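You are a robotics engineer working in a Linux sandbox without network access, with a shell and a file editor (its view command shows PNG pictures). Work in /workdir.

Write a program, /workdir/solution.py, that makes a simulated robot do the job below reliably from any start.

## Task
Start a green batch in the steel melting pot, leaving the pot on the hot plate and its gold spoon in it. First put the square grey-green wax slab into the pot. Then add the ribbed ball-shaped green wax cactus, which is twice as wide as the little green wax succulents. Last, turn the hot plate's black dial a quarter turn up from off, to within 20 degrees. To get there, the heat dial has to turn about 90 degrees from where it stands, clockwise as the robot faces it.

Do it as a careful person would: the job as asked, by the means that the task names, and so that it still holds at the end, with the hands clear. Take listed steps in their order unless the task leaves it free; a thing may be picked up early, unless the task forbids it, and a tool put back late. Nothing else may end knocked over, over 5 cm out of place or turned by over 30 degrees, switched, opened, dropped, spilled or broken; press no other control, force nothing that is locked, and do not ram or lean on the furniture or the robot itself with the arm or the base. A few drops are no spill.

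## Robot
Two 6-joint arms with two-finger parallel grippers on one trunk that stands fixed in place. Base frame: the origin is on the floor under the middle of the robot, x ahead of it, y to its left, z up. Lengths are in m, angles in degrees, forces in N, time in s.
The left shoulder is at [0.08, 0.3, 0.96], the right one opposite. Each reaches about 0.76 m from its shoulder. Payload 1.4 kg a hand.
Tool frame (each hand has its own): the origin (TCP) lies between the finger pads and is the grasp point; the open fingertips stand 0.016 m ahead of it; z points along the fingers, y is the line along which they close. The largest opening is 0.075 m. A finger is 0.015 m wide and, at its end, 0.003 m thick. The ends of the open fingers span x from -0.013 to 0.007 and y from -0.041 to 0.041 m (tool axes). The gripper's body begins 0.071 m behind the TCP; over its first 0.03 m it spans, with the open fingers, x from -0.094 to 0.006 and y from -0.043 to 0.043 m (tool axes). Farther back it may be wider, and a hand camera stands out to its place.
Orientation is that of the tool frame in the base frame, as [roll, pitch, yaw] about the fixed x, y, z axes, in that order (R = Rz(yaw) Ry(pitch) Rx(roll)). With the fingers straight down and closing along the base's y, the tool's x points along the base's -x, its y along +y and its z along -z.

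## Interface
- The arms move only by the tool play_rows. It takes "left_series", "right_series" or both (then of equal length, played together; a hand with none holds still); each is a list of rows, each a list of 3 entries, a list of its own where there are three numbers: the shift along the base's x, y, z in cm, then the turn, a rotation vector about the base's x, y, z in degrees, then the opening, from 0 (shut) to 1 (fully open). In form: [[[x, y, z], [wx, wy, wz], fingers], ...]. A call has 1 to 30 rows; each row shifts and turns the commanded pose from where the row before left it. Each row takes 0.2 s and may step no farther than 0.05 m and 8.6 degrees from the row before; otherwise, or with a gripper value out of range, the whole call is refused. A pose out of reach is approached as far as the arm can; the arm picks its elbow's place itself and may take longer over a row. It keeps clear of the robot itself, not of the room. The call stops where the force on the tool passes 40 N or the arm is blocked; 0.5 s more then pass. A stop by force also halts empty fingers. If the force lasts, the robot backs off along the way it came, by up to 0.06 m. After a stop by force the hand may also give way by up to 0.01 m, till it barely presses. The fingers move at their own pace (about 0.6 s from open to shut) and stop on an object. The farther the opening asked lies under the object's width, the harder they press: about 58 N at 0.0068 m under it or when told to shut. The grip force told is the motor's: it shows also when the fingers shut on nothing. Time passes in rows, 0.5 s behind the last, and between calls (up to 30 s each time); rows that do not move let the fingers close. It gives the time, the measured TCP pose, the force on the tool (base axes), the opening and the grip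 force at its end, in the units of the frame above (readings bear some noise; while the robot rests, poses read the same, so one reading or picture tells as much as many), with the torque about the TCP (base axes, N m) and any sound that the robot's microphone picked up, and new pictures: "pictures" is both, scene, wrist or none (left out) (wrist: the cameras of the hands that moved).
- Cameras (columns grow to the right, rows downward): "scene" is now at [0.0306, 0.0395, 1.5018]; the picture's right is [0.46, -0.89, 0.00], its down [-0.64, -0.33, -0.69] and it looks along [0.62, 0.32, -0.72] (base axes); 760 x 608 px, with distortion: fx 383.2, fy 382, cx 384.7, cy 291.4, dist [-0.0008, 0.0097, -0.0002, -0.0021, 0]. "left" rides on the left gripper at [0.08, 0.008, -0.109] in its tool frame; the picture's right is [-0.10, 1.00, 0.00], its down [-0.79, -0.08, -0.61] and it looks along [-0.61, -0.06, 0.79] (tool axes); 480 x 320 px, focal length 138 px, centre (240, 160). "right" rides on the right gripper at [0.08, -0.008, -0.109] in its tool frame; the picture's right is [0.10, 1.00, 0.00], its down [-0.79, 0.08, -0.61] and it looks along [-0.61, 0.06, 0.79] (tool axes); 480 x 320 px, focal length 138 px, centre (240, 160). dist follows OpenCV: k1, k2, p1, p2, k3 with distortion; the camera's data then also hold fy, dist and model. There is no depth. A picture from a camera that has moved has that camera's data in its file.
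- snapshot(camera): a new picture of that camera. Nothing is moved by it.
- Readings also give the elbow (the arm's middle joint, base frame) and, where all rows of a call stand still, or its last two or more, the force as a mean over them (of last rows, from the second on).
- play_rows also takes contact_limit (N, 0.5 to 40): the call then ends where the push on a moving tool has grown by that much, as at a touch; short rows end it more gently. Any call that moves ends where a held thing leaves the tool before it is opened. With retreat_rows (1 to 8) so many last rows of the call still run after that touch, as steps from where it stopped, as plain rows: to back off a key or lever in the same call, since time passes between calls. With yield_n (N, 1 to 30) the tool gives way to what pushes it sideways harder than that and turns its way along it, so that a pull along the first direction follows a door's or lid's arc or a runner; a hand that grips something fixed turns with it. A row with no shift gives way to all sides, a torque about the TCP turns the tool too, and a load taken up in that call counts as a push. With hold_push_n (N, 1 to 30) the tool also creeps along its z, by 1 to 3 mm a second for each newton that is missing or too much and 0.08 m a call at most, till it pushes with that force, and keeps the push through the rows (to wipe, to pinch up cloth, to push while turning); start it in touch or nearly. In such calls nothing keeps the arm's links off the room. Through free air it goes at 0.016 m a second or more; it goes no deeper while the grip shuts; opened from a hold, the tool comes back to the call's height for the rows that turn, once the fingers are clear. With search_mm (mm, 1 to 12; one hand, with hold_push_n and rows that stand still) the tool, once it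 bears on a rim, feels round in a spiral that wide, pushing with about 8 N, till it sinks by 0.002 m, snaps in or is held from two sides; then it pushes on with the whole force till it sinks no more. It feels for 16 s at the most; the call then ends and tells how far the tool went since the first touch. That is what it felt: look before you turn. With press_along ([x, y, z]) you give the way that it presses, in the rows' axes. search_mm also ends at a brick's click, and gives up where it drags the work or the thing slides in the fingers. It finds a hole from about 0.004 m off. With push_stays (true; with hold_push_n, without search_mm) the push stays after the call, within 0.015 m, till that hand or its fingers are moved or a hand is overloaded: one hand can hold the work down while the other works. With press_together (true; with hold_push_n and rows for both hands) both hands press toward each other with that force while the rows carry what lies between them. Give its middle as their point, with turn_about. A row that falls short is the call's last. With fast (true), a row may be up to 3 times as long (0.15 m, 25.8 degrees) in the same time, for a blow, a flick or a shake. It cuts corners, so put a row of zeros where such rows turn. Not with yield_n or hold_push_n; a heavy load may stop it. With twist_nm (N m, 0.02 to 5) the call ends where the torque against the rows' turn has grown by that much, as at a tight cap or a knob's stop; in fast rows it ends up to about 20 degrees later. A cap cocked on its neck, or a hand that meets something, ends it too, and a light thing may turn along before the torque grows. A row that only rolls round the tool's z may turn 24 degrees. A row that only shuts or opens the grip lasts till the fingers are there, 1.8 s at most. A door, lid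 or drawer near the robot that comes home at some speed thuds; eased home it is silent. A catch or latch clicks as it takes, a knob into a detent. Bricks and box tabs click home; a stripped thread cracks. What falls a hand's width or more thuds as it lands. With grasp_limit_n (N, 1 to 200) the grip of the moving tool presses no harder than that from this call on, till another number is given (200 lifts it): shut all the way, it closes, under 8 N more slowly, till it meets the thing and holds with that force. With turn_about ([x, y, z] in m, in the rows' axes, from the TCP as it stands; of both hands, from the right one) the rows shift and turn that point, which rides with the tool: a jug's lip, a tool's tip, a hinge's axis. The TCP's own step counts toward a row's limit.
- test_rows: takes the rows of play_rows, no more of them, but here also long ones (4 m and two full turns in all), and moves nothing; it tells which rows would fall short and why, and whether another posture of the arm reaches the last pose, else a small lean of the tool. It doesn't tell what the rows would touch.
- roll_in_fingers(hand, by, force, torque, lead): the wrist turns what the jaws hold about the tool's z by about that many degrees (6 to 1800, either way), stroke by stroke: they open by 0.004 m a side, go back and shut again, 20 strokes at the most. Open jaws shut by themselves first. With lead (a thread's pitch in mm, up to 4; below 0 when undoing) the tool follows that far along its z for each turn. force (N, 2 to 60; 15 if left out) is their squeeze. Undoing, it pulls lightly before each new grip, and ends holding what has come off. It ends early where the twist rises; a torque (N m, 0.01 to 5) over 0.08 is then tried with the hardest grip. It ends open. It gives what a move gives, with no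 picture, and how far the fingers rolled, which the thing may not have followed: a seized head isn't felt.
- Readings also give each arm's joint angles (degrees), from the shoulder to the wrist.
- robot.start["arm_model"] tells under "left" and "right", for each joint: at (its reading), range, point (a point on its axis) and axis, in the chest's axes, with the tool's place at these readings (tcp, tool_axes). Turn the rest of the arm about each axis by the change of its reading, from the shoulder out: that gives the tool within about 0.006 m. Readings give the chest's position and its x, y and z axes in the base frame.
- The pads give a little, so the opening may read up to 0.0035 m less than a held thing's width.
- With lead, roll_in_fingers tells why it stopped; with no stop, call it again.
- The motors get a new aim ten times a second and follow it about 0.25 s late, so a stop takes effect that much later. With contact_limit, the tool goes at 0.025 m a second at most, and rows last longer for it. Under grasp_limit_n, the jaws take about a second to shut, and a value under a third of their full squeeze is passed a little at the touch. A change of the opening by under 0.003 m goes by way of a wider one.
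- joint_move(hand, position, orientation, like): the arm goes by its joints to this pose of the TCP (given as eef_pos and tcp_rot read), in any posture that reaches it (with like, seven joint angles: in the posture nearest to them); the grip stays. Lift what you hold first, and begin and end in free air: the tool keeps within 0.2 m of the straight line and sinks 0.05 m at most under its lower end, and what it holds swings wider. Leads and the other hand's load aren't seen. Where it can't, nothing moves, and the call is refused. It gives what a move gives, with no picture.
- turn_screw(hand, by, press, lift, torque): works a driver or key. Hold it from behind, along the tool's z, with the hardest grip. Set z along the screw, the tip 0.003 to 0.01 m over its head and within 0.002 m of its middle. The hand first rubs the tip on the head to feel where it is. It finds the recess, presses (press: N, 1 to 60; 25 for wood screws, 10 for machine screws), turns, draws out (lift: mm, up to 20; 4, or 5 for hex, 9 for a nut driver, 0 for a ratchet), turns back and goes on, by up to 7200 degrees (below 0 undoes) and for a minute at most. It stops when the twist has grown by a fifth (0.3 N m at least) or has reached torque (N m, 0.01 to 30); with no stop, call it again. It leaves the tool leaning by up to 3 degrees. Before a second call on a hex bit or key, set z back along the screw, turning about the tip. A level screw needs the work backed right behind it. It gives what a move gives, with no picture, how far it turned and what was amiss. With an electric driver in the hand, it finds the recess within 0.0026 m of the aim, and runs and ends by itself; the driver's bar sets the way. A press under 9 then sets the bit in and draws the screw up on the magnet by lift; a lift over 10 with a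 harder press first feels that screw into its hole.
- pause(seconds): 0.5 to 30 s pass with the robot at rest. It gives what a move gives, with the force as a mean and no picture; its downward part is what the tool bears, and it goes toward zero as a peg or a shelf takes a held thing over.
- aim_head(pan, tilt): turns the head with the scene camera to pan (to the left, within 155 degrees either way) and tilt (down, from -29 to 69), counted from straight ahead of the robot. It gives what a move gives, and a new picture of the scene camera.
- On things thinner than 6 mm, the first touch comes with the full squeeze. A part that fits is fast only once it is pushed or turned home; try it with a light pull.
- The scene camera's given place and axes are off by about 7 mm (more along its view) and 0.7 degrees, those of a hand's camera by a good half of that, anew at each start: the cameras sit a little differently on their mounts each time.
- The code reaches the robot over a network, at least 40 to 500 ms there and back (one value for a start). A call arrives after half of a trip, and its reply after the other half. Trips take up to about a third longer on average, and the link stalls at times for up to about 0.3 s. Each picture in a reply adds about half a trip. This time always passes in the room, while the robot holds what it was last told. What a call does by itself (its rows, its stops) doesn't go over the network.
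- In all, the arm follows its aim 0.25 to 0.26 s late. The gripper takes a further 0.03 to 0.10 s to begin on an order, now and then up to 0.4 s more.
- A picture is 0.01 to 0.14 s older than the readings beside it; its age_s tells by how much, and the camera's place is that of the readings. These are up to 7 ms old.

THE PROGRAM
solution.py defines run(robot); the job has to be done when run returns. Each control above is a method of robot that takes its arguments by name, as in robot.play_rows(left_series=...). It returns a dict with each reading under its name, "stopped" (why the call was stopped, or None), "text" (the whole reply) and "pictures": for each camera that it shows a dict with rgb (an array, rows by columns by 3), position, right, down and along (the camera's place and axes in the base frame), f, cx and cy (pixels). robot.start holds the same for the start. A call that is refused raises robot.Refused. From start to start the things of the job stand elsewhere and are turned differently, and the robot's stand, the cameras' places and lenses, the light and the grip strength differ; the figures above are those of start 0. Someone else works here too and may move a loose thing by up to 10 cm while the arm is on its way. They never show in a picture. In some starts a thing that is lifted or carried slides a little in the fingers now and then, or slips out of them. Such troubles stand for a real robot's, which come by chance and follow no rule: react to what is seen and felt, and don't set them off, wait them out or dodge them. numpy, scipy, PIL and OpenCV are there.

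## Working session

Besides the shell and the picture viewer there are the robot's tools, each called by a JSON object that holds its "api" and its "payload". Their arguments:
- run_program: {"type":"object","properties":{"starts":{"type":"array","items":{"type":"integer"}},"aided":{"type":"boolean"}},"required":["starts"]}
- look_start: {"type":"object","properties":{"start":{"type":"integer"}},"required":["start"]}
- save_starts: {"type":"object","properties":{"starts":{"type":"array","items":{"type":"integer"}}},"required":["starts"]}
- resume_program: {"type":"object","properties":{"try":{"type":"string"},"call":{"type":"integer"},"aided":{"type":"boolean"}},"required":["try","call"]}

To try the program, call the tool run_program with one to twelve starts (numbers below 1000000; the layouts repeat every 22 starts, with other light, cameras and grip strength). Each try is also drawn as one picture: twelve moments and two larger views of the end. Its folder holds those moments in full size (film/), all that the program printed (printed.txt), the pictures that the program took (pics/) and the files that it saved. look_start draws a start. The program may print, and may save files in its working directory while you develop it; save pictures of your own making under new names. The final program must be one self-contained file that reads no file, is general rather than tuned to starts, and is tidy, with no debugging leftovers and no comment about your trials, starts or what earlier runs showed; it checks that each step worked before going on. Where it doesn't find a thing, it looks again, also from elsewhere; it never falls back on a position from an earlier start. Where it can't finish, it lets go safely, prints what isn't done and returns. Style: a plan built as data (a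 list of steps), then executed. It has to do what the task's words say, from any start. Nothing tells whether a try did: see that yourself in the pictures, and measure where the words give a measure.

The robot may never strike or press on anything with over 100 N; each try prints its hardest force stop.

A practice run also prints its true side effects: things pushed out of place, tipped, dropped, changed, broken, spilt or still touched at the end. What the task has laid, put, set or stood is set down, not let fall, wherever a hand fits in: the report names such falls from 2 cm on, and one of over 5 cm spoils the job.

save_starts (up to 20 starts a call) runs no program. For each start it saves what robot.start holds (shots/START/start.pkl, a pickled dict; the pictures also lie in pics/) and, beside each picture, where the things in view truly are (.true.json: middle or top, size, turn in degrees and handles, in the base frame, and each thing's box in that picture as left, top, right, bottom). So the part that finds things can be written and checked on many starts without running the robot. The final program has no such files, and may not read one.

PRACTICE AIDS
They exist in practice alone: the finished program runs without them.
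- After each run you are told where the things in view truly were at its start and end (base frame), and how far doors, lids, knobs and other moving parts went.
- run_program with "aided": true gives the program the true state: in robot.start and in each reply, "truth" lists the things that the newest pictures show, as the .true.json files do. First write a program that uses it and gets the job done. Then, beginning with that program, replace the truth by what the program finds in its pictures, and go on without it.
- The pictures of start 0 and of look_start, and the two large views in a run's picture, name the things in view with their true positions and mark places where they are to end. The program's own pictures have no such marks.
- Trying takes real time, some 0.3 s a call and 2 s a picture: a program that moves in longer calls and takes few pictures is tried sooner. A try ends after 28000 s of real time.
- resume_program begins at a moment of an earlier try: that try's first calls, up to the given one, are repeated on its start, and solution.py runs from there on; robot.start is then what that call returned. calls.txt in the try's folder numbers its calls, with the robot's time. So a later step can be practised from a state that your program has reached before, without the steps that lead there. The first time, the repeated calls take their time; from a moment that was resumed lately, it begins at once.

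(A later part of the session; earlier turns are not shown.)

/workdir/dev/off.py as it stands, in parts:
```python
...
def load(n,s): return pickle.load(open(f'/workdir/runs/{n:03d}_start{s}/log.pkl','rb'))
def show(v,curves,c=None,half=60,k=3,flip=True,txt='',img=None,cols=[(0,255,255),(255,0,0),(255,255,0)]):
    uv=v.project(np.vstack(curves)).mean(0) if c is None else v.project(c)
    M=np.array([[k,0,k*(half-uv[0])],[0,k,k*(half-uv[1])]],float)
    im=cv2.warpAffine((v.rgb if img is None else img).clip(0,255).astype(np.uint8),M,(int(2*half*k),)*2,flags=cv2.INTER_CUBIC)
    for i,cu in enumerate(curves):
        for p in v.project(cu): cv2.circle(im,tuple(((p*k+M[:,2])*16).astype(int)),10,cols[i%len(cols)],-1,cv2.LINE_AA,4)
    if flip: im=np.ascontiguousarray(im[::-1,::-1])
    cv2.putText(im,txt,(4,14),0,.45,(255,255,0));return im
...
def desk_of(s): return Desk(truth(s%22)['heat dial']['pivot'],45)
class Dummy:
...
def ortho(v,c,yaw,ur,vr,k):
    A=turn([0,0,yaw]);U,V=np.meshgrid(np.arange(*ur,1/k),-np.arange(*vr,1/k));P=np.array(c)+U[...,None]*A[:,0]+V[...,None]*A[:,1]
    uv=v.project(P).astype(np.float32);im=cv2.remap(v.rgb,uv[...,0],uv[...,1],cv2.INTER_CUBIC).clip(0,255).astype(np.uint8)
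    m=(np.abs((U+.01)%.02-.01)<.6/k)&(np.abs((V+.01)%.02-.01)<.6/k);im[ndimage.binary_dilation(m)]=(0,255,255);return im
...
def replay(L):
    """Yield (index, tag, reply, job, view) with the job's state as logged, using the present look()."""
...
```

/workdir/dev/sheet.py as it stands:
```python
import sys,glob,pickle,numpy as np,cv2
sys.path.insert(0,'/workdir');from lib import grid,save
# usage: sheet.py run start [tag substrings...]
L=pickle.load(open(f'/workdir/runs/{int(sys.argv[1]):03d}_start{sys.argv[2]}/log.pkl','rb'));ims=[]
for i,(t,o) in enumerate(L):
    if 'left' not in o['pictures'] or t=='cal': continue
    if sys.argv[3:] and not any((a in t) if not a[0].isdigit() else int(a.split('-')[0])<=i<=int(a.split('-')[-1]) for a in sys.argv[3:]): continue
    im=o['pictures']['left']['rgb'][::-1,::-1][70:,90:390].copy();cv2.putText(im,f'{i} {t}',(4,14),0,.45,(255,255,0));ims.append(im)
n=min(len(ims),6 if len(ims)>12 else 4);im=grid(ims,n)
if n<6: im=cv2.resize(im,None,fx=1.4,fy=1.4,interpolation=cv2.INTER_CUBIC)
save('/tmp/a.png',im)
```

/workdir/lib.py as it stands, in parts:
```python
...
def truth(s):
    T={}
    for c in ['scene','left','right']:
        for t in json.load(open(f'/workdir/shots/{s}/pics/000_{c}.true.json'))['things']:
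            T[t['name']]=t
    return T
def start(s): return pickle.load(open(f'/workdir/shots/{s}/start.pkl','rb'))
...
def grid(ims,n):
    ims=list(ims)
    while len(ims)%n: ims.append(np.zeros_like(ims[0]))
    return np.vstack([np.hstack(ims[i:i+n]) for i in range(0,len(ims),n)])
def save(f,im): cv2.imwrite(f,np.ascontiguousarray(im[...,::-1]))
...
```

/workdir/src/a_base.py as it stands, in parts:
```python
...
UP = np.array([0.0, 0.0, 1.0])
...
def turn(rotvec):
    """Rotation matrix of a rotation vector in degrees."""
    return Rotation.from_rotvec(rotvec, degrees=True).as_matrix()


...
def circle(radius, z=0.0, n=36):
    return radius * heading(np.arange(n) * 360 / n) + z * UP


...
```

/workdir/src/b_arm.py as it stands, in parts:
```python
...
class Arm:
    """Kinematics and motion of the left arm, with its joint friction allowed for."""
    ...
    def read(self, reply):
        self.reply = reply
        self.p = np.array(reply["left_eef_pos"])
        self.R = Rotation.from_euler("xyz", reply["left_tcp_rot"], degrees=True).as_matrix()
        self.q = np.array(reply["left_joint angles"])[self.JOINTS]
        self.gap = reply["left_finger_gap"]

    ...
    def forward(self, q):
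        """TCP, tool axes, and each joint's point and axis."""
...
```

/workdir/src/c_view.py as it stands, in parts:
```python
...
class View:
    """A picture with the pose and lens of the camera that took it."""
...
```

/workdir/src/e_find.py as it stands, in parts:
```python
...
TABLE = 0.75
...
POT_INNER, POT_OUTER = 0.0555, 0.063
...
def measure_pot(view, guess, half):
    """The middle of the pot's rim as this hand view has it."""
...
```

{"api": "run_program", "payload": {"starts": [22,23,25,28,39,42], "aided": true}}

```text
start 22: the program ran to its end; ended at 221 s after 151 calls; force stops 0; side effects: none; picture: runs/016_start22/film.png
truly, at the start (base frame, m): grey-green wax slab middle [0.509, 0.085, 0.759], turned -45.0 degrees; steel melting pot middle [0.726, 0.212, 0.849], turned -43.0 degrees; green wax cactus middle [0.511, 0.448, 0.764], turned -37.0 degrees; heat dial middle [0.716, 0.103, 0.778], turned to 0.0 degrees (shut 0.0, open 252.0); pink heart mould middle [0.442, 0.384, 0.756], turned -42.0 degrees; seven-cup succulent mould middle [0.3, 0.494, 0.836], turned -35.0 degrees; rose-shaped wax succulent middle [0.579, 0.342, 0.759], turned -45.0 degrees; tulip glass of lime hearts middle [0.584, 0.387, 0.777], turned 6.0 degrees; tool case lid middle [0.352, 0.529, 0.815], turned to -0.0 degrees (shut 0.0, open 100.0); pointed wax succulent middle [0.601, 0.321, 0.758], turned -45.0 degrees; flat daisy mould middle [0.59, 0.221, 0.755], turned -32.0 degrees; black plastic spacer middle [0.484, 0.502, 0.753], turned -129.0 degrees; white tool case middle [0.352, 0.529, 0.778], turned -45.0 degrees; tulip glass of sage hearts middle [0.627, 0.362, 0.777], turned -11.0 degrees; plain white heart tealight middle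 [0.461, 0.527, 0.764], turned -45.0 degrees; plain white heart tealight middle [0.523, 0.503, 0.764], turned -45.0 degrees
truly, at the end (base frame, m): grey-green wax slab middle [0.747, 0.191, 0.839], turned -32.0 degrees; steel melting pot middle [0.726, 0.212, 0.849], turned -43.0 degrees; green wax cactus middle [0.733, 0.2, 0.857], turned -80.0 degrees; heat dial middle [0.716, 0.103, 0.778], turned to 89.5 degrees (shut 0.0, open 252.0); white tissue middle [0.657, -0.203, 0.794], its own corners [[0.62, -0.227, 0.772], [0.653, -0.244, 0.779], [0.7, -0.181, 0.784], [0.67, -0.171, 0.763]], 47% lying open; seven-cup succulent mould middle [0.3, 0.494, 0.836], turned -35.0 degrees; vanilla oil bottle middle [0.389, 0.757, 1.018], turned -135.0 degrees; gloves box middle [0.626, -0.457, 0.752], turned -34.0 degrees; steel weighing dish middle [0.477, 0.704, 1.01], turned -45.0 degrees; blue silicone tub middle [0.377, 0.582, 0.838], turned -45.0 degrees; tool case lid middle [0.352, 0.529, 0.815], turned to -0.0 degrees (shut 0.0, open 100.0); dye chips box middle [0.667, -0.495, 0.791], turned -56.0 degrees; power strip middle [0.725, -0.266, 0.767], turned -62.0 degrees; cotton wicks box middle [0.72, -0.274, 0.737], turned -37.0 degrees; kitchen scale tare button middle [0.19, 0.572, 0.769], slid to -0.0 (shut 0.0, open 0.002); hot plate plug middle [0.746, -0.241, 0.794], turned -62.0 degrees
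truly, parts that move: heat dial turns from 0 (shut) to 252 (open) degrees: 0 at the start, 0 to 89.5 on the way, 89.5 at the end; tool case lid turns from 0 (shut) to 100 (open) degrees: -0 at the start, -0 to -0 on the way, -0 at the end; kitchen scale tare button slides from 0 (shut) to 2 (open) mm: -0 at the start, -0 to -0 on the way, -0 at the end
Done.

start 23: the program ran to its end; ended at 247 s after 134 calls; force stops 0; side effects: none; picture: runs/016_start23/film.png
truly, at the start (base frame, m): grey-green wax slab middle [0.403, 0.12, 0.759], turned -45.0 degrees; steel melting pot middle [0.62, 0.248, 0.849], turned -43.0 degrees; green wax cactus middle [0.405, 0.483, 0.764], turned -37.0 degrees; heat dial middle [0.61, 0.138, 0.778], turned to 0.0 degrees (shut 0.0, open 252.0); lime wax heart middle [0.466, 0.419, 0.81], turned -156.0 degrees; flat daisy mould middle [0.484, 0.256, 0.755], turned -32.0 degrees; lime wax heart middle [0.479, 0.415, 0.803], turned 122.0 degrees; rose-shaped wax succulent middle [0.473, 0.378, 0.759], turned -45.0 degrees; pointed wax succulent middle [0.495, 0.356, 0.758], turned -45.0 degrees; lime wax heart middle [0.478, 0.435, 0.808], turned 72.0 degrees; tulip glass of lime hearts middle [0.478, 0.423, 0.777], turned 6.0 degrees; pink heart mould middle [0.336, 0.419, 0.756], turned -42.0 degrees; plump-leaved wax succulent middle [0.526, 0.346, 0.757], turned -45.0 degrees; ochre wax heart middle [0.437, 0.435, 0.754], turned 155.0 degrees; tulip glass of sage hearts middle [0.521, 0.397, 0.777], turned -11.0 degrees; bead-leaved wax succulent middle [0.55, 0.33, 0.757], turned -45.0 degrees
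truly, at the end (base frame, m): grey-green wax slab middle [0.646, 0.223, 0.829], turned -27.0 degrees; steel melting pot middle [0.62, 0.248, 0.849], turned -43.0 degrees; green wax cactus middle [0.631, 0.221, 0.853], turned -69.0 degrees; heat dial middle [0.61, 0.138, 0.778], turned to 97.3 degrees (shut 0.0, open 252.0); gloves box middle [0.52, -0.422, 0.752], turned -34.0 degrees; white tissue middle [0.551, -0.167, 0.794], its own corners [[0.514, -0.192, 0.772], [0.547, -0.209, 0.779], [0.594, -0.146, 0.784], [0.564, -0.136, 0.763]], 47% lying open; dye chips box middle [0.561, -0.459, 0.791], turned -56.0 degrees; power strip middle [0.619, -0.23, 0.767], turned -62.0 degrees; cotton wicks box middle [0.614, -0.239, 0.737], turned -37.0 degrees; hot plate plug middle [0.64, -0.205, 0.794], turned -62.0 degrees; scrap of wrapping film middle [0.616, -0.15, 0.763], turned -38.0 degrees; seven-cup succulent mould middle [0.194, 0.529, 0.836], turned -35.0 degrees; red power switch middle [0.674, -0.201, 0.785], turned to 11.0 degrees (shut -11.0, open 11.0); blue silicone tub middle [0.271, 0.617, 0.838], turned -45.0 degrees; tool case lid middle [0.246, 0.564, 0.815], turned to -0.0 degrees (shut 0.0, open 100.0); mica box middle [0.733, -0.276, 0.8], turned -24.0 degrees
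truly, parts that move: heat dial turns from 0 (shut) to 252 (open) degrees: 0 at the start, 0 to 97.3 on the way, 97.3 at the end; red power switch turns from -11 (shut) to 11 (open) degrees: 11 at the start, 11 to 11 on the way, 11 at the end; tool case lid turns from 0 (shut) to 100 (open) degrees: -0 at the start, -0 to -0 on the way, -0 at the end
Done.

start 25: the program ran to its end; ended at 291 s after 189 calls; force stops 0; side effects: none; picture: runs/016_start25/film.png
truly, at the start (base frame, m): grey-green wax slab middle [0.474, 0.049, 0.759], turned -45.0 degrees; steel melting pot middle [0.691, 0.177, 0.849], turned -43.0 degrees; green wax cactus middle [0.476, 0.412, 0.764], turned -37.0 degrees; heat dial middle [0.68, 0.067, 0.778], turned to 0.0 degrees (shut 0.0, open 252.0); pink heart mould middle [0.407, 0.349, 0.756], turned -42.0 degrees; lime wax heart middle [0.537, 0.349, 0.81], turned -156.0 degrees; lime wax heart middle [0.55, 0.344, 0.803], turned 122.0 degrees; ochre wax heart middle [0.508, 0.364, 0.754], turned 155.0 degrees; lime wax heart middle [0.549, 0.365, 0.808], turned 72.0 degrees; tulip glass of lime hearts middle [0.548, 0.352, 0.777], turned 6.0 degrees; rose-shaped wax succulent middle [0.544, 0.307, 0.759], turned -45.0 degrees; sage wax heart middle [0.581, 0.324, 0.803], turned 144.0 degrees; orange daisy glass candle middle [0.534, 0.401, 0.771], turned -45.0 degrees; pointed wax succulent middle [0.566, 0.285, 0.758], turned -45.0 degrees; seven-cup succulent mould middle [0.264, 0.458, 0.836], turned -35.0 degrees; black plastic spacer middle [0.449, 0.467, 0.753], turned -129.0 degrees
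truly, at the end (base frame, m): steel melting pot middle [0.691, 0.177, 0.849], turned -43.0 degrees; green wax cactus middle [0.709, 0.15, 0.853], turned -69.0 degrees; heat dial middle [0.68, 0.067, 0.778], turned to 87.6 degrees (shut 0.0, open 252.0); vanilla oil bottle cap middle [0.354, 0.721, 1.055], turned -135.0 degrees; white tissue middle [0.621, -0.238, 0.794], its own corners [[0.585, -0.262, 0.772], [0.617, -0.28, 0.779], [0.664, -0.216, 0.784], [0.634, -0.207, 0.763]], 47% lying open; vanilla oil bottle middle [0.354, 0.721, 1.018], turned -135.0 degrees; steel weighing dish middle [0.442, 0.668, 1.01], turned -45.0 degrees; seven-cup succulent mould middle [0.264, 0.458, 0.836], turned -35.0 degrees; gloves box middle [0.591, -0.492, 0.752], turned -34.0 degrees; blue silicone tub middle [0.342, 0.547, 0.838], turned -45.0 degrees; power strip middle [0.69, -0.301, 0.767], turned -62.0 degrees; tool case lid middle [0.317, 0.493, 0.815], turned to -0.0 degrees (shut 0.0, open 100.0); cotton wicks box middle [0.684, -0.31, 0.737], turned -37.0 degrees; hot plate plug middle [0.711, -0.276, 0.794], turned -62.0 degrees; dye chips box middle [0.631, -0.53, 0.791], turned -56.0 degrees; red power switch middle [0.745, -0.272, 0.785], turned to 11.0 degrees (shut -11.0, open 11.0)
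truly, parts that move: heat dial turns from 0 (shut) to 252 (open) degrees: 0 at the start, 0 to 87.6 on the way, 87.6 at the end; tool case lid turns from 0 (shut) to 100 (open) degrees: -0 at the start, -0 to -0 on the way, -0 at the end; red power switch turns from -11 (shut) to 11 (open) degrees: 11 at the start, 11 to 11 on the way, 11 at the end
Done.

start 28: the program ran to its end; ended at 216 s after 147 calls; force stops 0; side effects: none; picture: runs/016_start28/film.png
truly, at the start (base frame, m): grey-green wax slab middle [0.474, 0.12, 0.759], turned -45.0 degrees; steel melting pot middle [0.691, 0.248, 0.849], turned -43.0 degrees; green wax cactus middle [0.476, 0.483, 0.764], turned -37.0 degrees; heat dial middle [0.68, 0.138, 0.778], turned to 0.0 degrees (shut 0.0, open 252.0); pink heart mould middle [0.407, 0.419, 0.756], turned -42.0 degrees; flat daisy mould middle [0.554, 0.256, 0.755], turned -32.0 degrees; ochre wax heart middle [0.508, 0.435, 0.754], turned 155.0 degrees; pointed wax succulent middle [0.566, 0.356, 0.758], turned -45.0 degrees; tulip glass of lime hearts middle [0.548, 0.423, 0.777], turned 6.0 degrees; plump-leaved wax succulent middle [0.597, 0.346, 0.757], turned -45.0 degrees; orange daisy glass candle middle [0.534, 0.472, 0.771], turned -45.0 degrees; small flower mould middle [0.578, 0.178, 0.756], turned -20.0 degrees; bead-leaved wax succulent middle [0.621, 0.33, 0.757], turned -45.0 degrees; gloves box middle [0.591, -0.422, 0.752], turned -34.0 degrees; pink daisy glass candle middle [0.587, 0.457, 0.771], turned -45.0 degrees; white tissue middle [0.621, -0.167, 0.794], its own corners [[0.585, -0.192, 0.772], [0.617, -0.209, 0.779], [0.664, -0.146, 0.784], [0.634, -0.136, 0.763]], 47% lying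 open
truly, at the end (base frame, m): grey-green wax slab middle [0.712, 0.225, 0.838], turned -26.0 degrees; steel melting pot middle [0.691, 0.248, 0.849], turned -43.0 degrees; green wax cactus middle [0.696, 0.229, 0.856], turned -81.0 degrees; heat dial middle [0.68, 0.138, 0.778], turned to 88.2 degrees (shut 0.0, open 252.0); gloves box middle [0.591, -0.422, 0.752], turned -34.0 degrees; white tissue middle [0.621, -0.167, 0.794], its own corners [[0.585, -0.192, 0.772], [0.617, -0.209, 0.779], [0.664, -0.146, 0.784], [0.634, -0.136, 0.763]], 47% lying open; seven-cup succulent mould middle [0.264, 0.529, 0.836], turned -35.0 degrees; dye chips box middle [0.631, -0.459, 0.791], turned -56.0 degrees; power strip middle [0.69, -0.23, 0.767], turned -62.0 degrees; steel weighing dish middle [0.442, 0.739, 1.01], turned -45.0 degrees; cotton wicks box middle [0.684, -0.239, 0.737], turned -37.0 degrees; tool case lid middle [0.317, 0.564, 0.815], turned to -0.0 degrees (shut 0.0, open 100.0); blue silicone tub middle [0.342, 0.617, 0.838], turned -45.0 degrees; hot plate plug middle [0.711, -0.205, 0.794], turned -62.0 degrees; white tool case middle [0.317, 0.564, 0.778], turned -45.0 degrees; kitchen scale tare button middle [0.155, 0.607, 0.769], slid to -0.0 (shut 0.0, open 0.002)
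truly, parts that move: heat dial turns from 0 (shut) to 252 (open) degrees: 0 at the start, 0 to 88.2 on the way, 88.2 at the end; tool case lid turns from 0 (shut) to 100 (open) degrees: -0 at the start, -0 to -0 on the way, -0 at the end; kitchen scale tare button slides from 0 (shut) to 2 (open) mm: -0 at the start, -0 to -0 on the way, -0 at the end
Done.

start 39: the program ran to its end; ended at 162 s after 115 calls; force stops 0; side effects: none; picture: runs/016_start39/film.png
truly, at the start (base frame, m): grey-green wax slab middle [0.381, 0.185, 0.759], turned 169.0 degrees; steel melting pot middle [0.667, 0.345, 0.849], turned -1.0 degrees; green wax cactus middle [0.44, 0.589, 0.764], turned -37.0 degrees; heat dial middle [0.645, 0.244, 0.778], turned to 0.0 degrees (shut 0.0, open 252.0); flat daisy mould middle [0.519, 0.362, 0.755], turned -32.0 degrees; small flower mould middle [0.543, 0.284, 0.756], turned -20.0 degrees; gloves box middle [0.555, -0.316, 0.752], turned -34.0 degrees; dye chips box middle [0.596, -0.353, 0.791], turned -56.0 degrees; cactus mould middle [0.584, 0.247, 0.769], turned -45.0 degrees; pointed wax succulent middle [0.531, 0.462, 0.758], turned -45.0 degrees; rose-shaped wax succulent middle [0.508, 0.484, 0.759], turned -45.0 degrees; lime wax heart middle [0.501, 0.526, 0.81], turned -156.0 degrees; plump-leaved wax succulent middle [0.562, 0.452, 0.757], turned -45.0 degrees; sage wax heart middle [0.546, 0.501, 0.803], turned 144.0 degrees; lime wax heart middle [0.514, 0.521, 0.803], turned 122.0 degrees; pink heart mould middle [0.371, 0.525, 0.756], turned -42.0 degrees
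truly, at the end (base frame, m): steel melting pot middle [0.667, 0.345, 0.849], turned -1.0 degrees; green wax cactus middle [0.705, 0.34, 0.853], turned -41.0 degrees; heat dial middle [0.645, 0.244, 0.778], turned to 94.9 degrees (shut 0.0, open 252.0); gloves box middle [0.555, -0.316, 0.752], turned -34.0 degrees; dye chips box middle [0.596, -0.353, 0.791], turned -56.0 degrees; white tissue middle [0.586, -0.061, 0.794], its own corners [[0.549, -0.086, 0.772], [0.582, -0.103, 0.779], [0.629, -0.04, 0.784], [0.599, -0.03, 0.763]], 47% lying open; seven-cup succulent mould middle [0.229, 0.635, 0.836], turned -35.0 degrees; power strip middle [0.654, -0.124, 0.767], turned -62.0 degrees; cotton wicks box middle [0.649, -0.133, 0.737], turned -37.0 degrees; hot plate plug middle [0.675, -0.099, 0.794], turned -62.0 degrees; tool case lid middle [0.282, 0.67, 0.815], turned to -0.0 degrees (shut 0.0, open 100.0); blue silicone tub middle [0.306, 0.723, 0.838], turned -45.0 degrees; steel weighing dish middle [0.407, 0.845, 1.01], turned -45.0 degrees; jar labels box middle [0.756, -0.186, 0.757], turned -37.0 degrees; mica box middle [0.768, -0.17, 0.8], turned -24.0 degrees; white tool case middle [0.281, 0.67, 0.778], turned -45.0 degrees
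truly, parts that move: heat dial turns from 0 (shut) to 252 (open) degrees: 0 at the start, 0 to 94.9 on the way, 94.9 at the end; tool case lid turns from 0 (shut) to 100 (open) degrees: -0 at the start, -0 to -0 on the way, -0 at the end
Done.

start 42: the program ran to its end; ended at 172 s after 128 calls; force stops 0; side effects: none; picture: runs/016_start42/film.png
truly, at the start (base frame, m): grey-green wax slab middle [0.438, 0.156, 0.759], turned -45.0 degrees; steel melting pot middle [0.656, 0.283, 0.849], turned -43.0 degrees; green wax cactus middle [0.44, 0.518, 0.764], turned -37.0 degrees; heat dial middle [0.645, 0.173, 0.778], turned to 0.0 degrees (shut 0.0, open 252.0); flat daisy mould middle [0.519, 0.291, 0.755], turned -32.0 degrees; lime wax heart middle [0.501, 0.455, 0.81], turned -156.0 degrees; rose-shaped wax succulent middle [0.508, 0.413, 0.759], turned -45.0 degrees; pink heart mould middle [0.371, 0.455, 0.756], turned -42.0 degrees; pointed wax succulent middle [0.531, 0.391, 0.758], turned -45.0 degrees; small flower mould middle [0.543, 0.213, 0.756], turned -20.0 degrees; lime wax heart middle [0.513, 0.471, 0.808], turned 72.0 degrees; plump-leaved wax succulent middle [0.562, 0.381, 0.757], turned -45.0 degrees; tulip glass of lime hearts middle [0.513, 0.458, 0.777], turned 6.0 degrees; gloves box middle [0.555, -0.386, 0.752], turned -34.0 degrees; ochre wax heart middle [0.472, 0.47, 0.754], turned 155.0 degrees; tulip glass of sage hearts middle [0.556, 0.432, 0.777], turned -11.0 degrees
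truly, at the end (base frame, m): grey-green wax slab middle [0.68, 0.258, 0.829], turned -29.0 degrees; steel melting pot middle [0.655, 0.283, 0.849], turned -41.0 degrees; green wax cactus middle [0.678, 0.256, 0.853], turned -67.0 degrees; heat dial middle [0.645, 0.173, 0.778], turned to 88.6 degrees (shut 0.0, open 252.0); gloves box middle [0.555, -0.386, 0.752], turned -34.0 degrees; dye chips box middle [0.596, -0.424, 0.791], turned -56.0 degrees; white tissue middle [0.586, -0.132, 0.794], its own corners [[0.549, -0.156, 0.772], [0.582, -0.174, 0.779], [0.629, -0.11, 0.784], [0.599, -0.101, 0.763]], 47% lying open; seven-cup succulent mould middle [0.229, 0.564, 0.836], turned -35.0 degrees; power strip middle [0.654, -0.195, 0.767], turned -62.0 degrees; cotton wicks box middle [0.649, -0.204, 0.737], turned -37.0 degrees; hot plate plug middle [0.675, -0.17, 0.794], turned -62.0 degrees; tool case lid middle [0.282, 0.6, 0.815], turned to -0.0 degrees (shut 0.0, open 100.0); blue silicone tub middle [0.306, 0.653, 0.838], turned -45.0 degrees; steel weighing dish middle [0.407, 0.774, 1.01], turned -45.0 degrees; scrap of wrapping film middle [0.652, -0.115, 0.763], turned -38.0 degrees; red power switch middle [0.709, -0.166, 0.785], turned to 11.0 degrees (shut -11.0, open 11.0)
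truly, parts that move: heat dial turns from 0 (shut) to 252 (open) degrees: 0 at the start, 0 to 88.6 on the way, 88.6 at the end; tool case lid turns from 0 (shut) to 100 (open) degrees: -0 at the start, -0 to -0 on the way, -0 at the end; red power switch turns from -11 (shut) to 11 (open) degrees: 11 at the start, 11 to 11 on the way, 11 at the end
Done.
```

```bash
cd /workdir; cp -r src keep/src_016; grep -h "" runs/016_start25/say.txt | cut -c1-170; for s in 22 23 28 39 42; do echo $s; grep -h "^handle\|^share\|^bottom\|^grip\|slipped\|False" runs/016_start$s/say.txt | cut -d'|' -f1 | tr '\n' ';'; echo; grep -h ^angle runs/016_start$s/say.txt | awk '{printf "%s%s ", $2,$3}'; echo; done
```

```text
survey 44.000 [0.699,0.07,0.778] 0.807087 [0.73,0.146,0.88]   | [0.6]
pot [-11.7,2.2,4.7] [2.4,1.1,-0.6]   | [[0.03,0.53,0.99],[0.15,0.47],0.78,(0.76,[1.8,-0.8,-1.3])]
handle 135   | []
look 0.120 [-3.8,-5.5,-0.0] [2.2,0.9,-2.2]   | [[0.04],(1.0,0.97,-0.0),(1.0,0.97,0.0)]
look 0.045 [-0.9,-2.1,-1.0] [2.6,0.6,-1.9]   | [[0.05],(1.0,0.99,-0.001),(1.0,0.99,-0.001)]
grip 0.054 22.300 [14.2,0.0,18.2]   | []
lifted 0.054 [15.0,-0.3,19.3]   | [('held',0.9,[0.7,-0.2,1.2,0.1,0.4,-0.2])]
pot [5.5,1.6,-0.3] [1.8,2.2,-0.4]   | [('held',0.84,[-0.7,0.7,4.8,0.1,3.9,-0.5]),0.77,(0.82,[4.0,0.1,-3.3])]
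plan [-6.2,0.2,-4.9] -0.049 -86.910 0.34541017 [15.6,0.2,23.1]   | [((0),(53),(0))]
down 0.040 [1.0,-0.0,2.1] [1.9,1.9,-0.5] [1.3,0.1,86.4]   | [('held',0.75,[-0.6,0.2,0.9,0.1,-1.7,0.1]),0.7,(0.68,[2.5,-0.0,-2.4])]
plan [-4.9,0.6,-4.1] -0.049 -86.910 0.34541017 [14.3,0.4,24.4]   | [((0),(56),(0))]
down 0.012 [-0.3,-0.3,0.9] [1.7,1.7,-0.1] [-0.3,-0.8,58.4]   | [('held',0.77,[-0.0,-0.7,-1.9,-0.1,-3.8,0.6]),(0.81,[-0.3,-0.3,0.9])]
bottom [-0.6,0.4,-1.0] [0.2,-0.2,1.7]   | []
pot [-0.9,0.4,-1.7] [1.9,2.2,-0.4]   | [0.69,(0.76,[6.6,0.4,-3.2])]
share 0.000 0.389   | []
look 0.120 [-7.4,0.4,0.1] [0.5,2.1,-2.0]   | [[0.19],(0.82,0.84,0.0),(0.83,0.85,0.0)]
look 0.045 [-1.5,2.2,-0.6] [1.3,2.5,-1.9]   | [[0.21],(0.64,0.87,-0.0),(0.64,0.87,-0.001)]
grip 0.049 22.000 [9.2,1.9,19.6]   | []
time_s: 88.3
left_eef_pos: [0.4826, 0.4143, 0.7932]
left_tcp_rot: [-177.3, 30.0, -153.6]
left_ft_force: [1.4, 0.8, -0.4]
left_torque: [0.0, 0.08, 0.04]
left_finger_gap: 0.0252
left_gripper_force: 0.0
left_joint angles: [-15.0, 32.2, 0.0, 111.1, 6.8, 93.0, 9.9]
left_elbow: [0.215, 0.3408, 1.1831]
right_eef_pos: [0.3993, -0.2989, 0.8848]
right_tcp_rot: [179.6, 0.5, -179.8]
right_ft_force: [-0.2, 0.4, 0.6]
right_torque: [-0.02, -0.03, 0.02]
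right_finger_gap: 0.0749
right_gripper_force: 0.1
right_joint angles: [0.0, 26.7, 0.0, 93.2, 59.6, 89.6, -0.2]
right_elbow: [0.1989, -0.3, 1.1961]
left joints   | []
the wax cactus slipped out None   | []
look 0.120 [-1.0,-4.7,-4.2] [0.6,2.0,-2.0]   | [[0.31,0.47],[0.24,0.47],[0.24],(0.7,0.8,-0.004),(0.69,0.81,-0.005)]
look 0.045 None [1.2,2.3,-1.9]   | [[0.27],(0.41,0.86,-0.005),(0.41,0.87,-0.006)]
look 0.120 [-5.1,-1.7,-3.7] [0.6,2.1,-1.8]   | [[0.26,0.47],[0.23],(0.63,0.81,-0.004),(0.62,0.82,-0.004)]
look 0.045 [-4.7,1.4,2.7] [1.1,2.2,-1.8]   | [[0.29],(0.54,0.8,-0.001),(0.55,0.79,-0.001)]
grip 0.049 22.700 [11.5,-0.3,18.6]   | []
lifted 0.049 [11.6,-1.0,18.9]   | [('held',0.62,[-2.5,-1.0,2.3,-0.0,8.6,-0.1])]
pot [0.1,-3.5,-1.6] [1.8,1.9,-0.3]   | [('held',0.74,[-0.5,0.9,1.7,-0.1,3.0,0.3]),0.74,(0.77,[3.1,1.0,-3.1])]
plan [-9.2,1.3,-4.8] -0.032 -86.910 0.2476755 [12.1,-0.0,20.0]   | [((0),(53),(0))]
down 0.040 [0.5,2.8,1.1] [1.7,1.9,-0.5] [0.2,0.8,70.1]   | [('held',0.71,[-1.0,0.1,0.2,-0.2,0.3,0.6]),0.77,(0.68,[2.0,1.3,-0.4])]
plan [-9.9,1.2,-4.1] -0.030 -86.910 0.2476755 [11.2,0.3,20.1]   | [((0),(53),(0))]
down 0.012 [-0.2,-0.1,0.7] [1.8,1.6,-0.0] [0.9,-0.6,48.8]   | [('held',0.75,[-0.6,-0.2,-0.3,-0.2,4.6,1.0]),(0.78,[-0.2,-0.1,0.7])]
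bottom [-1.3,-0.6,-0.9] [0.9,0.2,1.4]   | []
pot [0.3,1.3,-0.7] [2.0,2.1,-0.4]   | [0.7,(0.83,[1.8,1.3,-2.2])]
share 0.000 0.288   | []
dial0 [-7.6,7.4,4.8] [2.7,1.8,-1.1]   | [(4,1.36)]
dial1 [2.1,-0.8,1.8] [2.7,1.1,-1.6]   | [(((44),(32)),(0.02)),(2,0.85)]
dial2 [-0.8,1.4,0.8] [2.8,0.8,-1.1]   | [(2,1.0)]
angle -2.896 [0.0]   | [0.8]
dial2 [-1.6,-1.1,0.5] [3.0,0.7,-0.9]   | [(2,0.97)]
angle 7.675 [9.1]   | [0.78]
dial2 [-0.9,-0.2,0.4] [3.0,0.7,-0.9]   | [(2,0.97)]
angle 14.443 [16.0]   | [0.76]
dial2 [-0.7,0.3,-0.3] [2.5,1.1,-1.4]   | [(2,0.96)]
angle 26.903 [28.1]   | [0.81]
dial2 [0.5,0.4,0.2] [2.5,1.3,-1.5]   | [(2,0.99)]
angle 36.673 [37.7]   | [0.84]
dial2 [1.5,0.6,-0.2] [2.4,1.3,-1.7]   | [(2,0.98)]
angle 48.367 [50.8]   | [0.83]
dial2 [-1.0,-0.3,-0.4] [2.4,1.3,-1.5]   | [(2,0.99)]
angle 62.021 [62.2]   | [0.73]
dial2 [0.3,0.3,0.4] [2.5,1.5,-1.6]   | [(2,1.13)]
angle 71.666 [73.4]   | [0.76]
dial2 [-1.1,-0.5,0.4] [2.6,1.7,-1.3]   | [(2,1.12)]
angle 85.777 [87.6]   | [0.81]
22
handle 136   ;grip 0.054 21.900 [11.2,2.1,17.7]   ;bottom [0.5,-0.1,1.4] [-0.7,1.2,1.4]   ;share 0.001 0.096   ;grip 0.051 22.200 [7.7,1.5,19.2]   ;bottom [-1.1,1.1,2.8] [2.1,-0.2,0.7]   ;share 0.000 0.236   ;
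-2.312[0.0] 10.198[11.5] 31.730[32.4] 39.796[41.6] 51.043[52.2] 62.797[63.1] 69.949[72.2] 88.020[89.5] 
23
handle 136   ;grip 0.054 22.700 [9.7,1.2,19.6]   ;bottom [-1.3,-0.2,-1.8] [-7.8,0.2,0.2]   ;share 0.000 0.107   ;grip 0.050 23.200 [8.5,-0.8,17.5]   ;bottom [1.1,0.2,4.2] [-0.4,0.1,2.3]   ;share 0.000 0.212   ;
-2.439[0.0] 17.408[19.9] 37.253[39.1] 58.003[58.3] 76.330[78.2] 94.668[97.3] 
28
handle 137   ;grip 0.054 21.300 [10.9,-1.4,20.6]   ;bottom [-0.2,-0.7,-1.5] [-4.7,0.7,1.2]   ;share 0.000 0.381   ;grip 0.050 22.200 [8.9,3.5,19.0]   ;bottom [-1.3,-0.0,0.2] [-0.1,0.0,1.7]   ;share 0.000 0.220   ;
-2.594[0.0] 12.898[14.3] 28.990[30.1] 40.540[41.9] 54.833[55.9] 64.879[65.6] 78.490[79.9] 87.066[88.2] 
39
handle 180   ;grip 0.054 25.200 [9.6,-0.7,19.1]   ;bottom [-0.6,1.7,2.3] [7.8,-0.5,1.1]   ;share 0.000 0.023   ;grip 0.051 24.100 [6.4,-0.5,19.3]   ;bottom [-3.1,-1.0,-2.5] [0.0,-0.5,1.0]   ;share 0.000 0.420   ;
-2.150[0.0] 22.251[23.7] 42.269[42.9] 70.581[71.8] 93.828[94.9] 
42
handle 136   ;grip 0.054 21.500 [12.1,0.2,18.1]   ;bottom [-1.1,-0.7,0.4] [1.6,-0.2,1.7]   ;share 0.000 0.006   ;grip 0.051 22.000 [6.5,0.4,19.6]   ;bottom [-1.3,0.0,-7.4] [8.9,-1.3,0.9]   ;share 0.000 0.331   ;
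-2.286[0.0] 20.215[21.8] 34.348[35.1] 50.900[52.3] 67.736[68.3] 87.702[88.6] 
```

```bash
cd /workdir; python - <<'E'
import sys;exec(open('/workdir/dev/off.py').read())
P=pickle.load(open('runs/016_start25/plays.pkl','rb'))
print([(i,p['stopped']) for i,p in enumerate(P) if p['stopped']])
L=load(16,25)
for i,(t,o) in enumerate(L):
    if 15<i<31:
        T={x['name']:x for x in o.get('truth') or []};c=T.get('green wax cactus')
        print(i,t,o['left_finger_gap'],c and (c['centre'],c['tilt'],c['yaw']),np.round(o['left_eef_pos'],3))
print(L[20][1]['text'][-700:])
E
python dev/sheet.py 16 25 16-30
```

```text
[(35, 'stopped in row 1 (left hand): the held thing left the tool; the commanded pose is now the measured one')]
16 pick wax cactus 0.0686 ([0.476, 0.412, 0.764], 0, -37.0) [0.435 0.391 0.874]
17 pick wax cactus 0.0686 ([0.476, 0.412, 0.764], 0, -37.0) [0.461 0.406 0.81 ]
18 open 0.0686 ([0.476, 0.412, 0.764], 0, -37.0) [0.478 0.415 0.771]
19 shut 0.049 ([0.477, 0.409, 0.764], 0, -37.0) [0.482 0.416 0.771]
20 scene 0.0 ([0.468, 0.405, 0.764], 0, -34.0) [0.239 0.519 1.129]
21 scene 0.0 ([0.468, 0.405, 0.764], 0, -34.0) [0.239 0.519 1.129]
22 pick wax cactus 0.0693 ([0.468, 0.405, 0.764], 0, -34.0) [0.424 0.39  0.87 ]
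23 pick wax cactus 0.0693 ([0.468, 0.405, 0.764], 0, -34.0) [0.456 0.398 0.802]
24 scene 0.0693 ([0.468, 0.405, 0.764], 0, -34.0) [0.24  0.52  1.128]
25 pick wax cactus 0.0693 ([0.468, 0.405, 0.764], 0, -34.0) [0.427 0.386 0.872]
26 pick wax cactus 0.0693 ([0.468, 0.405, 0.764], 0, -34.0) [0.455 0.4   0.803]
27 open 0.0693 ([0.468, 0.405, 0.764], 0, -34.0) [0.469 0.408 0.77 ]
28 shut 0.0493 ([0.471, 0.405, 0.764], 0, -35.0) [0.476 0.411 0.771]
29 lifted 0.0493 ([0.428, 0.391, 0.855], 1, -34.0) [0.434 0.395 0.862]
30 over wax cactus 0.0493 ([0.69, 0.159, 0.981], 24, -72.0) [0.693 0.156 0.994]
s: [0.2388, 0.5188, 1.1291]
left_tcp_rot: [-173.0, 65.4, -121.7]
left_ft_force: [1.9, -0.7, 2.0]
left_torque: [-0.07, 0.03, 0.03]
left_finger_gap: 0.0
left_gripper_force: 44.1
left_joint angles: [-51.8, -39.4, 0.0, 118.7, 35.1, 88.8, 2.7]
left_elbow: [-0.031, 0.184, 1.1641]
right_eef_pos: [0.3993, -0.2989, 0.8848]
right_tcp_rot: [179.6, 0.5, -179.8]
right_ft_force: [-0.2, 0.7, 0.1]
right_torque: [-0.02, -0.01, 0.0]
right_finger_gap: 0.0749
right_gripper_force: 0.0
right_joint angles: [0.0, 26.7, 0.0, 93.2, 59.6, 89.6, -0.2]
right_elbow: [0.1989, -0.3, 1.1961]
chest position: [-0.0001, -0.0001, 0.9602]
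chest axes: [[1.0, 0.0, 0.0], [0.0, 1.0, 0.0], [0.0, 0.0, 1.0]]
head pan, tilt: [5.0, 52.0]
```

View /tmp/a.png

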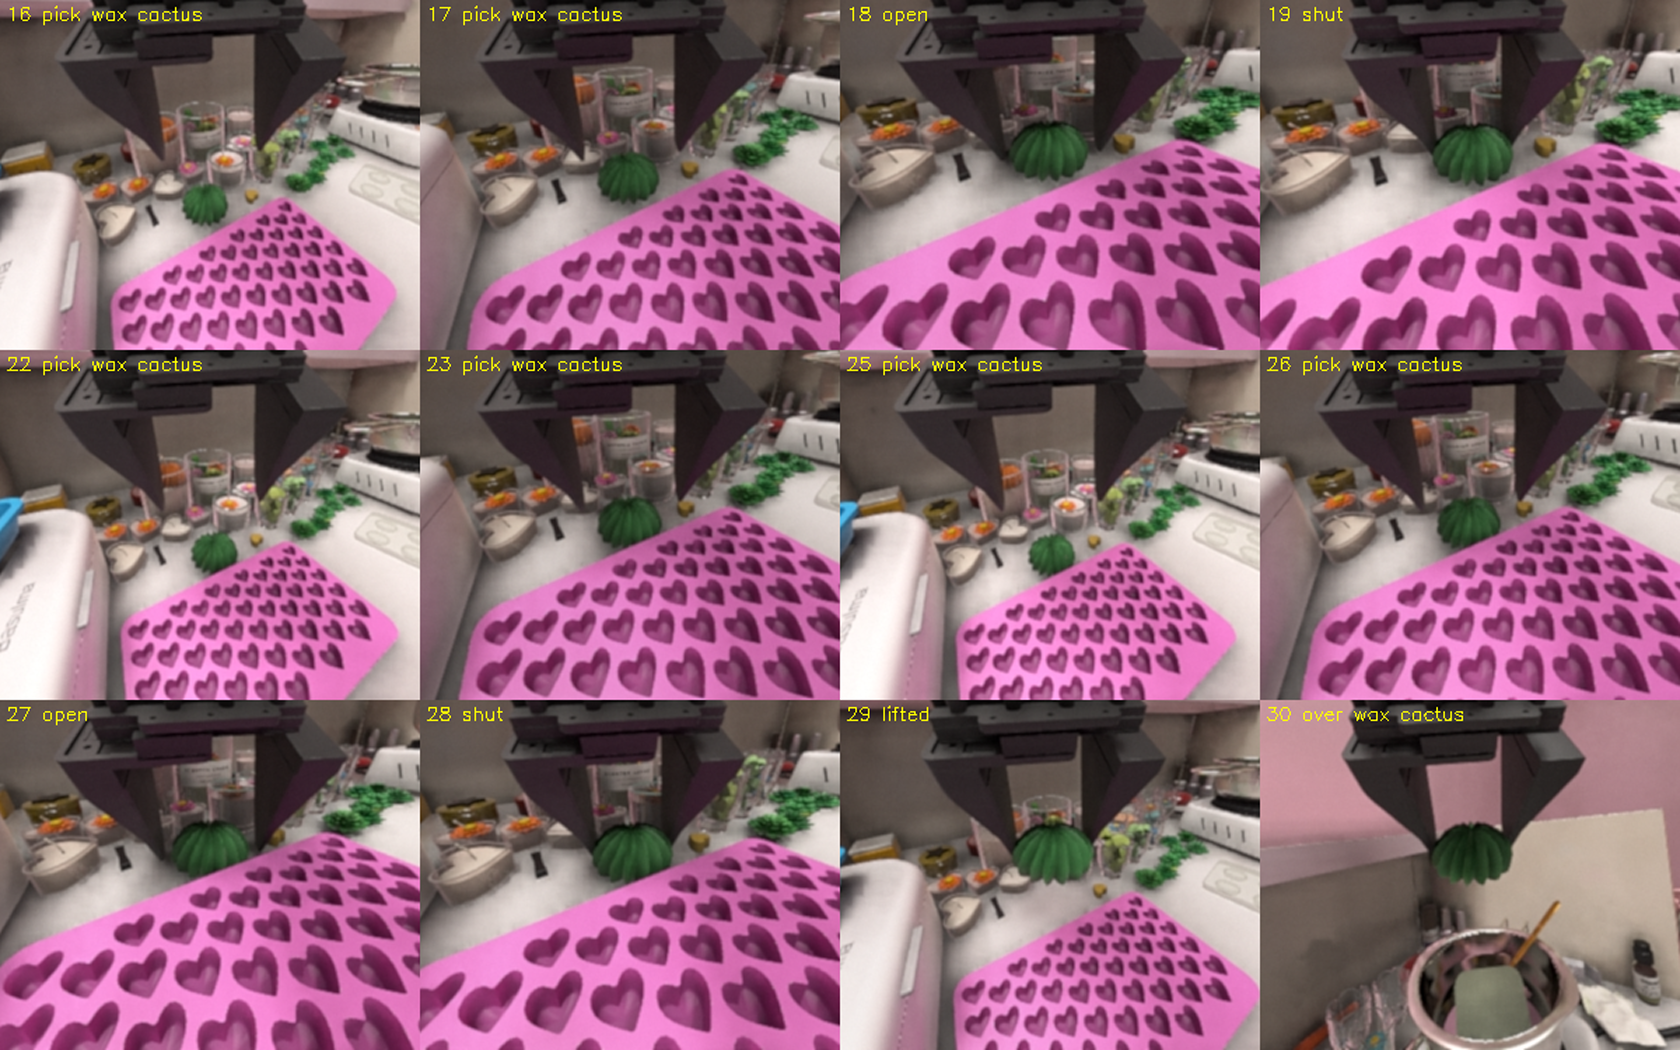

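```bash
cd /workdir; python - <<'E'
import sys;exec(open('/workdir/dev/off.py').read())
for s in (22,23,25,28,39,42):
    P=pickle.load(open(f'runs/016_start{s}/plays.pkl','rb'));L=load(16,s);arm=Arm(Dummy(start(0)))
    for i,(t,o) in enumerate(L):
        if t=='shut' and o['state']['wax']=='wax cactus':
            ps=[p for p in P if p['log'] in (i-1,i)]
            f=lambda v:(v@turn([0,0,25])*1e3).round().astype(int).tolist()
            c=[np.array([x['centre'] for x in L[k][1]['truth'] if x['name']=='green wax cactus'][0]) for k in (i-1,i)]
            print(s,o['left_finger_gap'],'err',[f(p['p']-arm.forward(p['goal'])[0]) for p in ps],'cmd-goal',f(ps[-1]['cmd'][0]-arm.forward(ps[-1]['goal'])[0]),'cactus moved',f(c[1]-c[0]))
E
python - <<'E'
import sys;exec(open('/workdir/dev/off.py').read())
print(truth(0)['green wax cactus'])
E
```

```text
22 0.0505 err [[0, -1, 1], [2, -2, 1], [2, -2, 1]] cmd-goal [3, 0, -2] cactus moved [2, -2, 1]
23 0.0499 err [[1, 0, 0], [3, 1, 0], [3, 1, 0]] cmd-goal [3, 0, -1] cactus moved [0, -1, 0]
25 0.049 err [[-1, -2, 2], [3, -2, 3], [3, -2, 3]] cmd-goal [3, 0, -1] cactus moved [0, -3, 0]
25 0.0493 err [[-2, 0, 2], [6, 0, 3], [6, 0, 3]] cmd-goal [3, 0, -1] cactus moved [3, -1, 0]
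28 0.0503 err [[-1, -2, 0], [3, -4, 2], [3, -4, 2]] cmd-goal [3, -3, -2] cactus moved [-1, -4, 0]
39 0.0507 err [[-1, 0, 0], [1, 0, 1], [1, 0, 1]] cmd-goal [3, -2, -2] cactus moved [0, -1, 0]
42 0.0507 err [[-2, -1, 1], [0, 0, 1], [0, 0, 1]] cmd-goal [3, 0, -2] cactus moved [1, 0, 0]
{'name': 'green wax cactus', 'centre': [0.511, 0.448, 0.764], 'size': [0.052, 0.052, 0.028], 'yaw': -37.0, 'tilt': 0, 'foot_top_z': [0.75, 0.778]}
```

```bash
cd /workdir; python - <<'E'
import sys;exec(open('/workdir/dev/off.py').read())
ims=[]
for s in (22,23,25,28,39,42):
    L=load(16,s);row=[]
    for i,t,o,J,v in replay(L):
        if t in('handle','check wax slab','over wax cactus','check wax cactus','over wax slab'):
            rim=measure_pot(v,J.pot.rim,0.03)
            row.append(show(v,[rim+circle(POT_INNER,n=8)],half=45,k=2.8,txt=f'{s} {i} {t}'))
    ims+=row[:5]
ims=[ims[r*5+c] for c in range(5) for r in range(6)]
save('/tmp/a.png',grid(ims,6))
E
```

```text
(no output)
```

View /tmp/a.png

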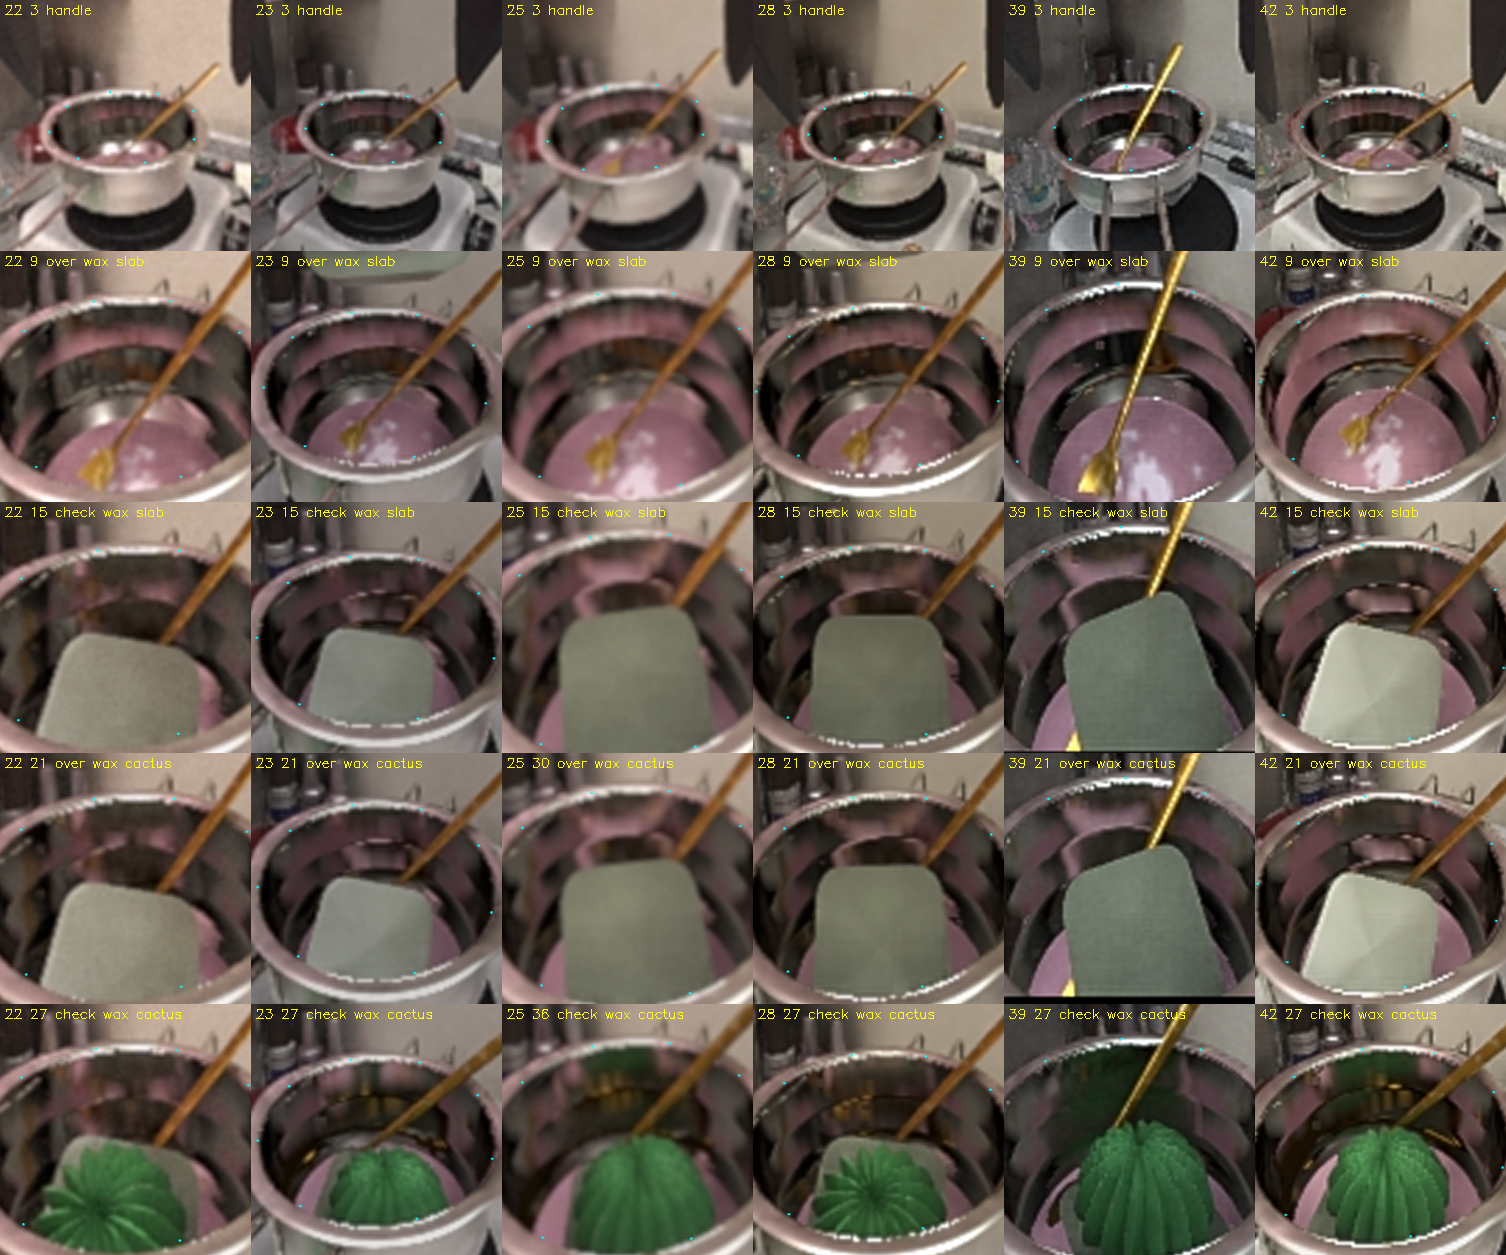

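```bash
cd /workdir; python - <<'E'
import sys;exec(open('/workdir/dev/off.py').read())
L=load(16,23);o=[o for t,o in L if t=='scene'][0];v=View(o['pictures']['scene'])
d=desk_of(23);c=d.origin*[1,1,0]+TABLE*UP
im=ortho(v,c,-45,(-0.62,0.25),(-0.3,0.36),1300)
save('/tmp/a.png',im);print(im.shape)
E
```

```text
(858, 1131, 3)
```

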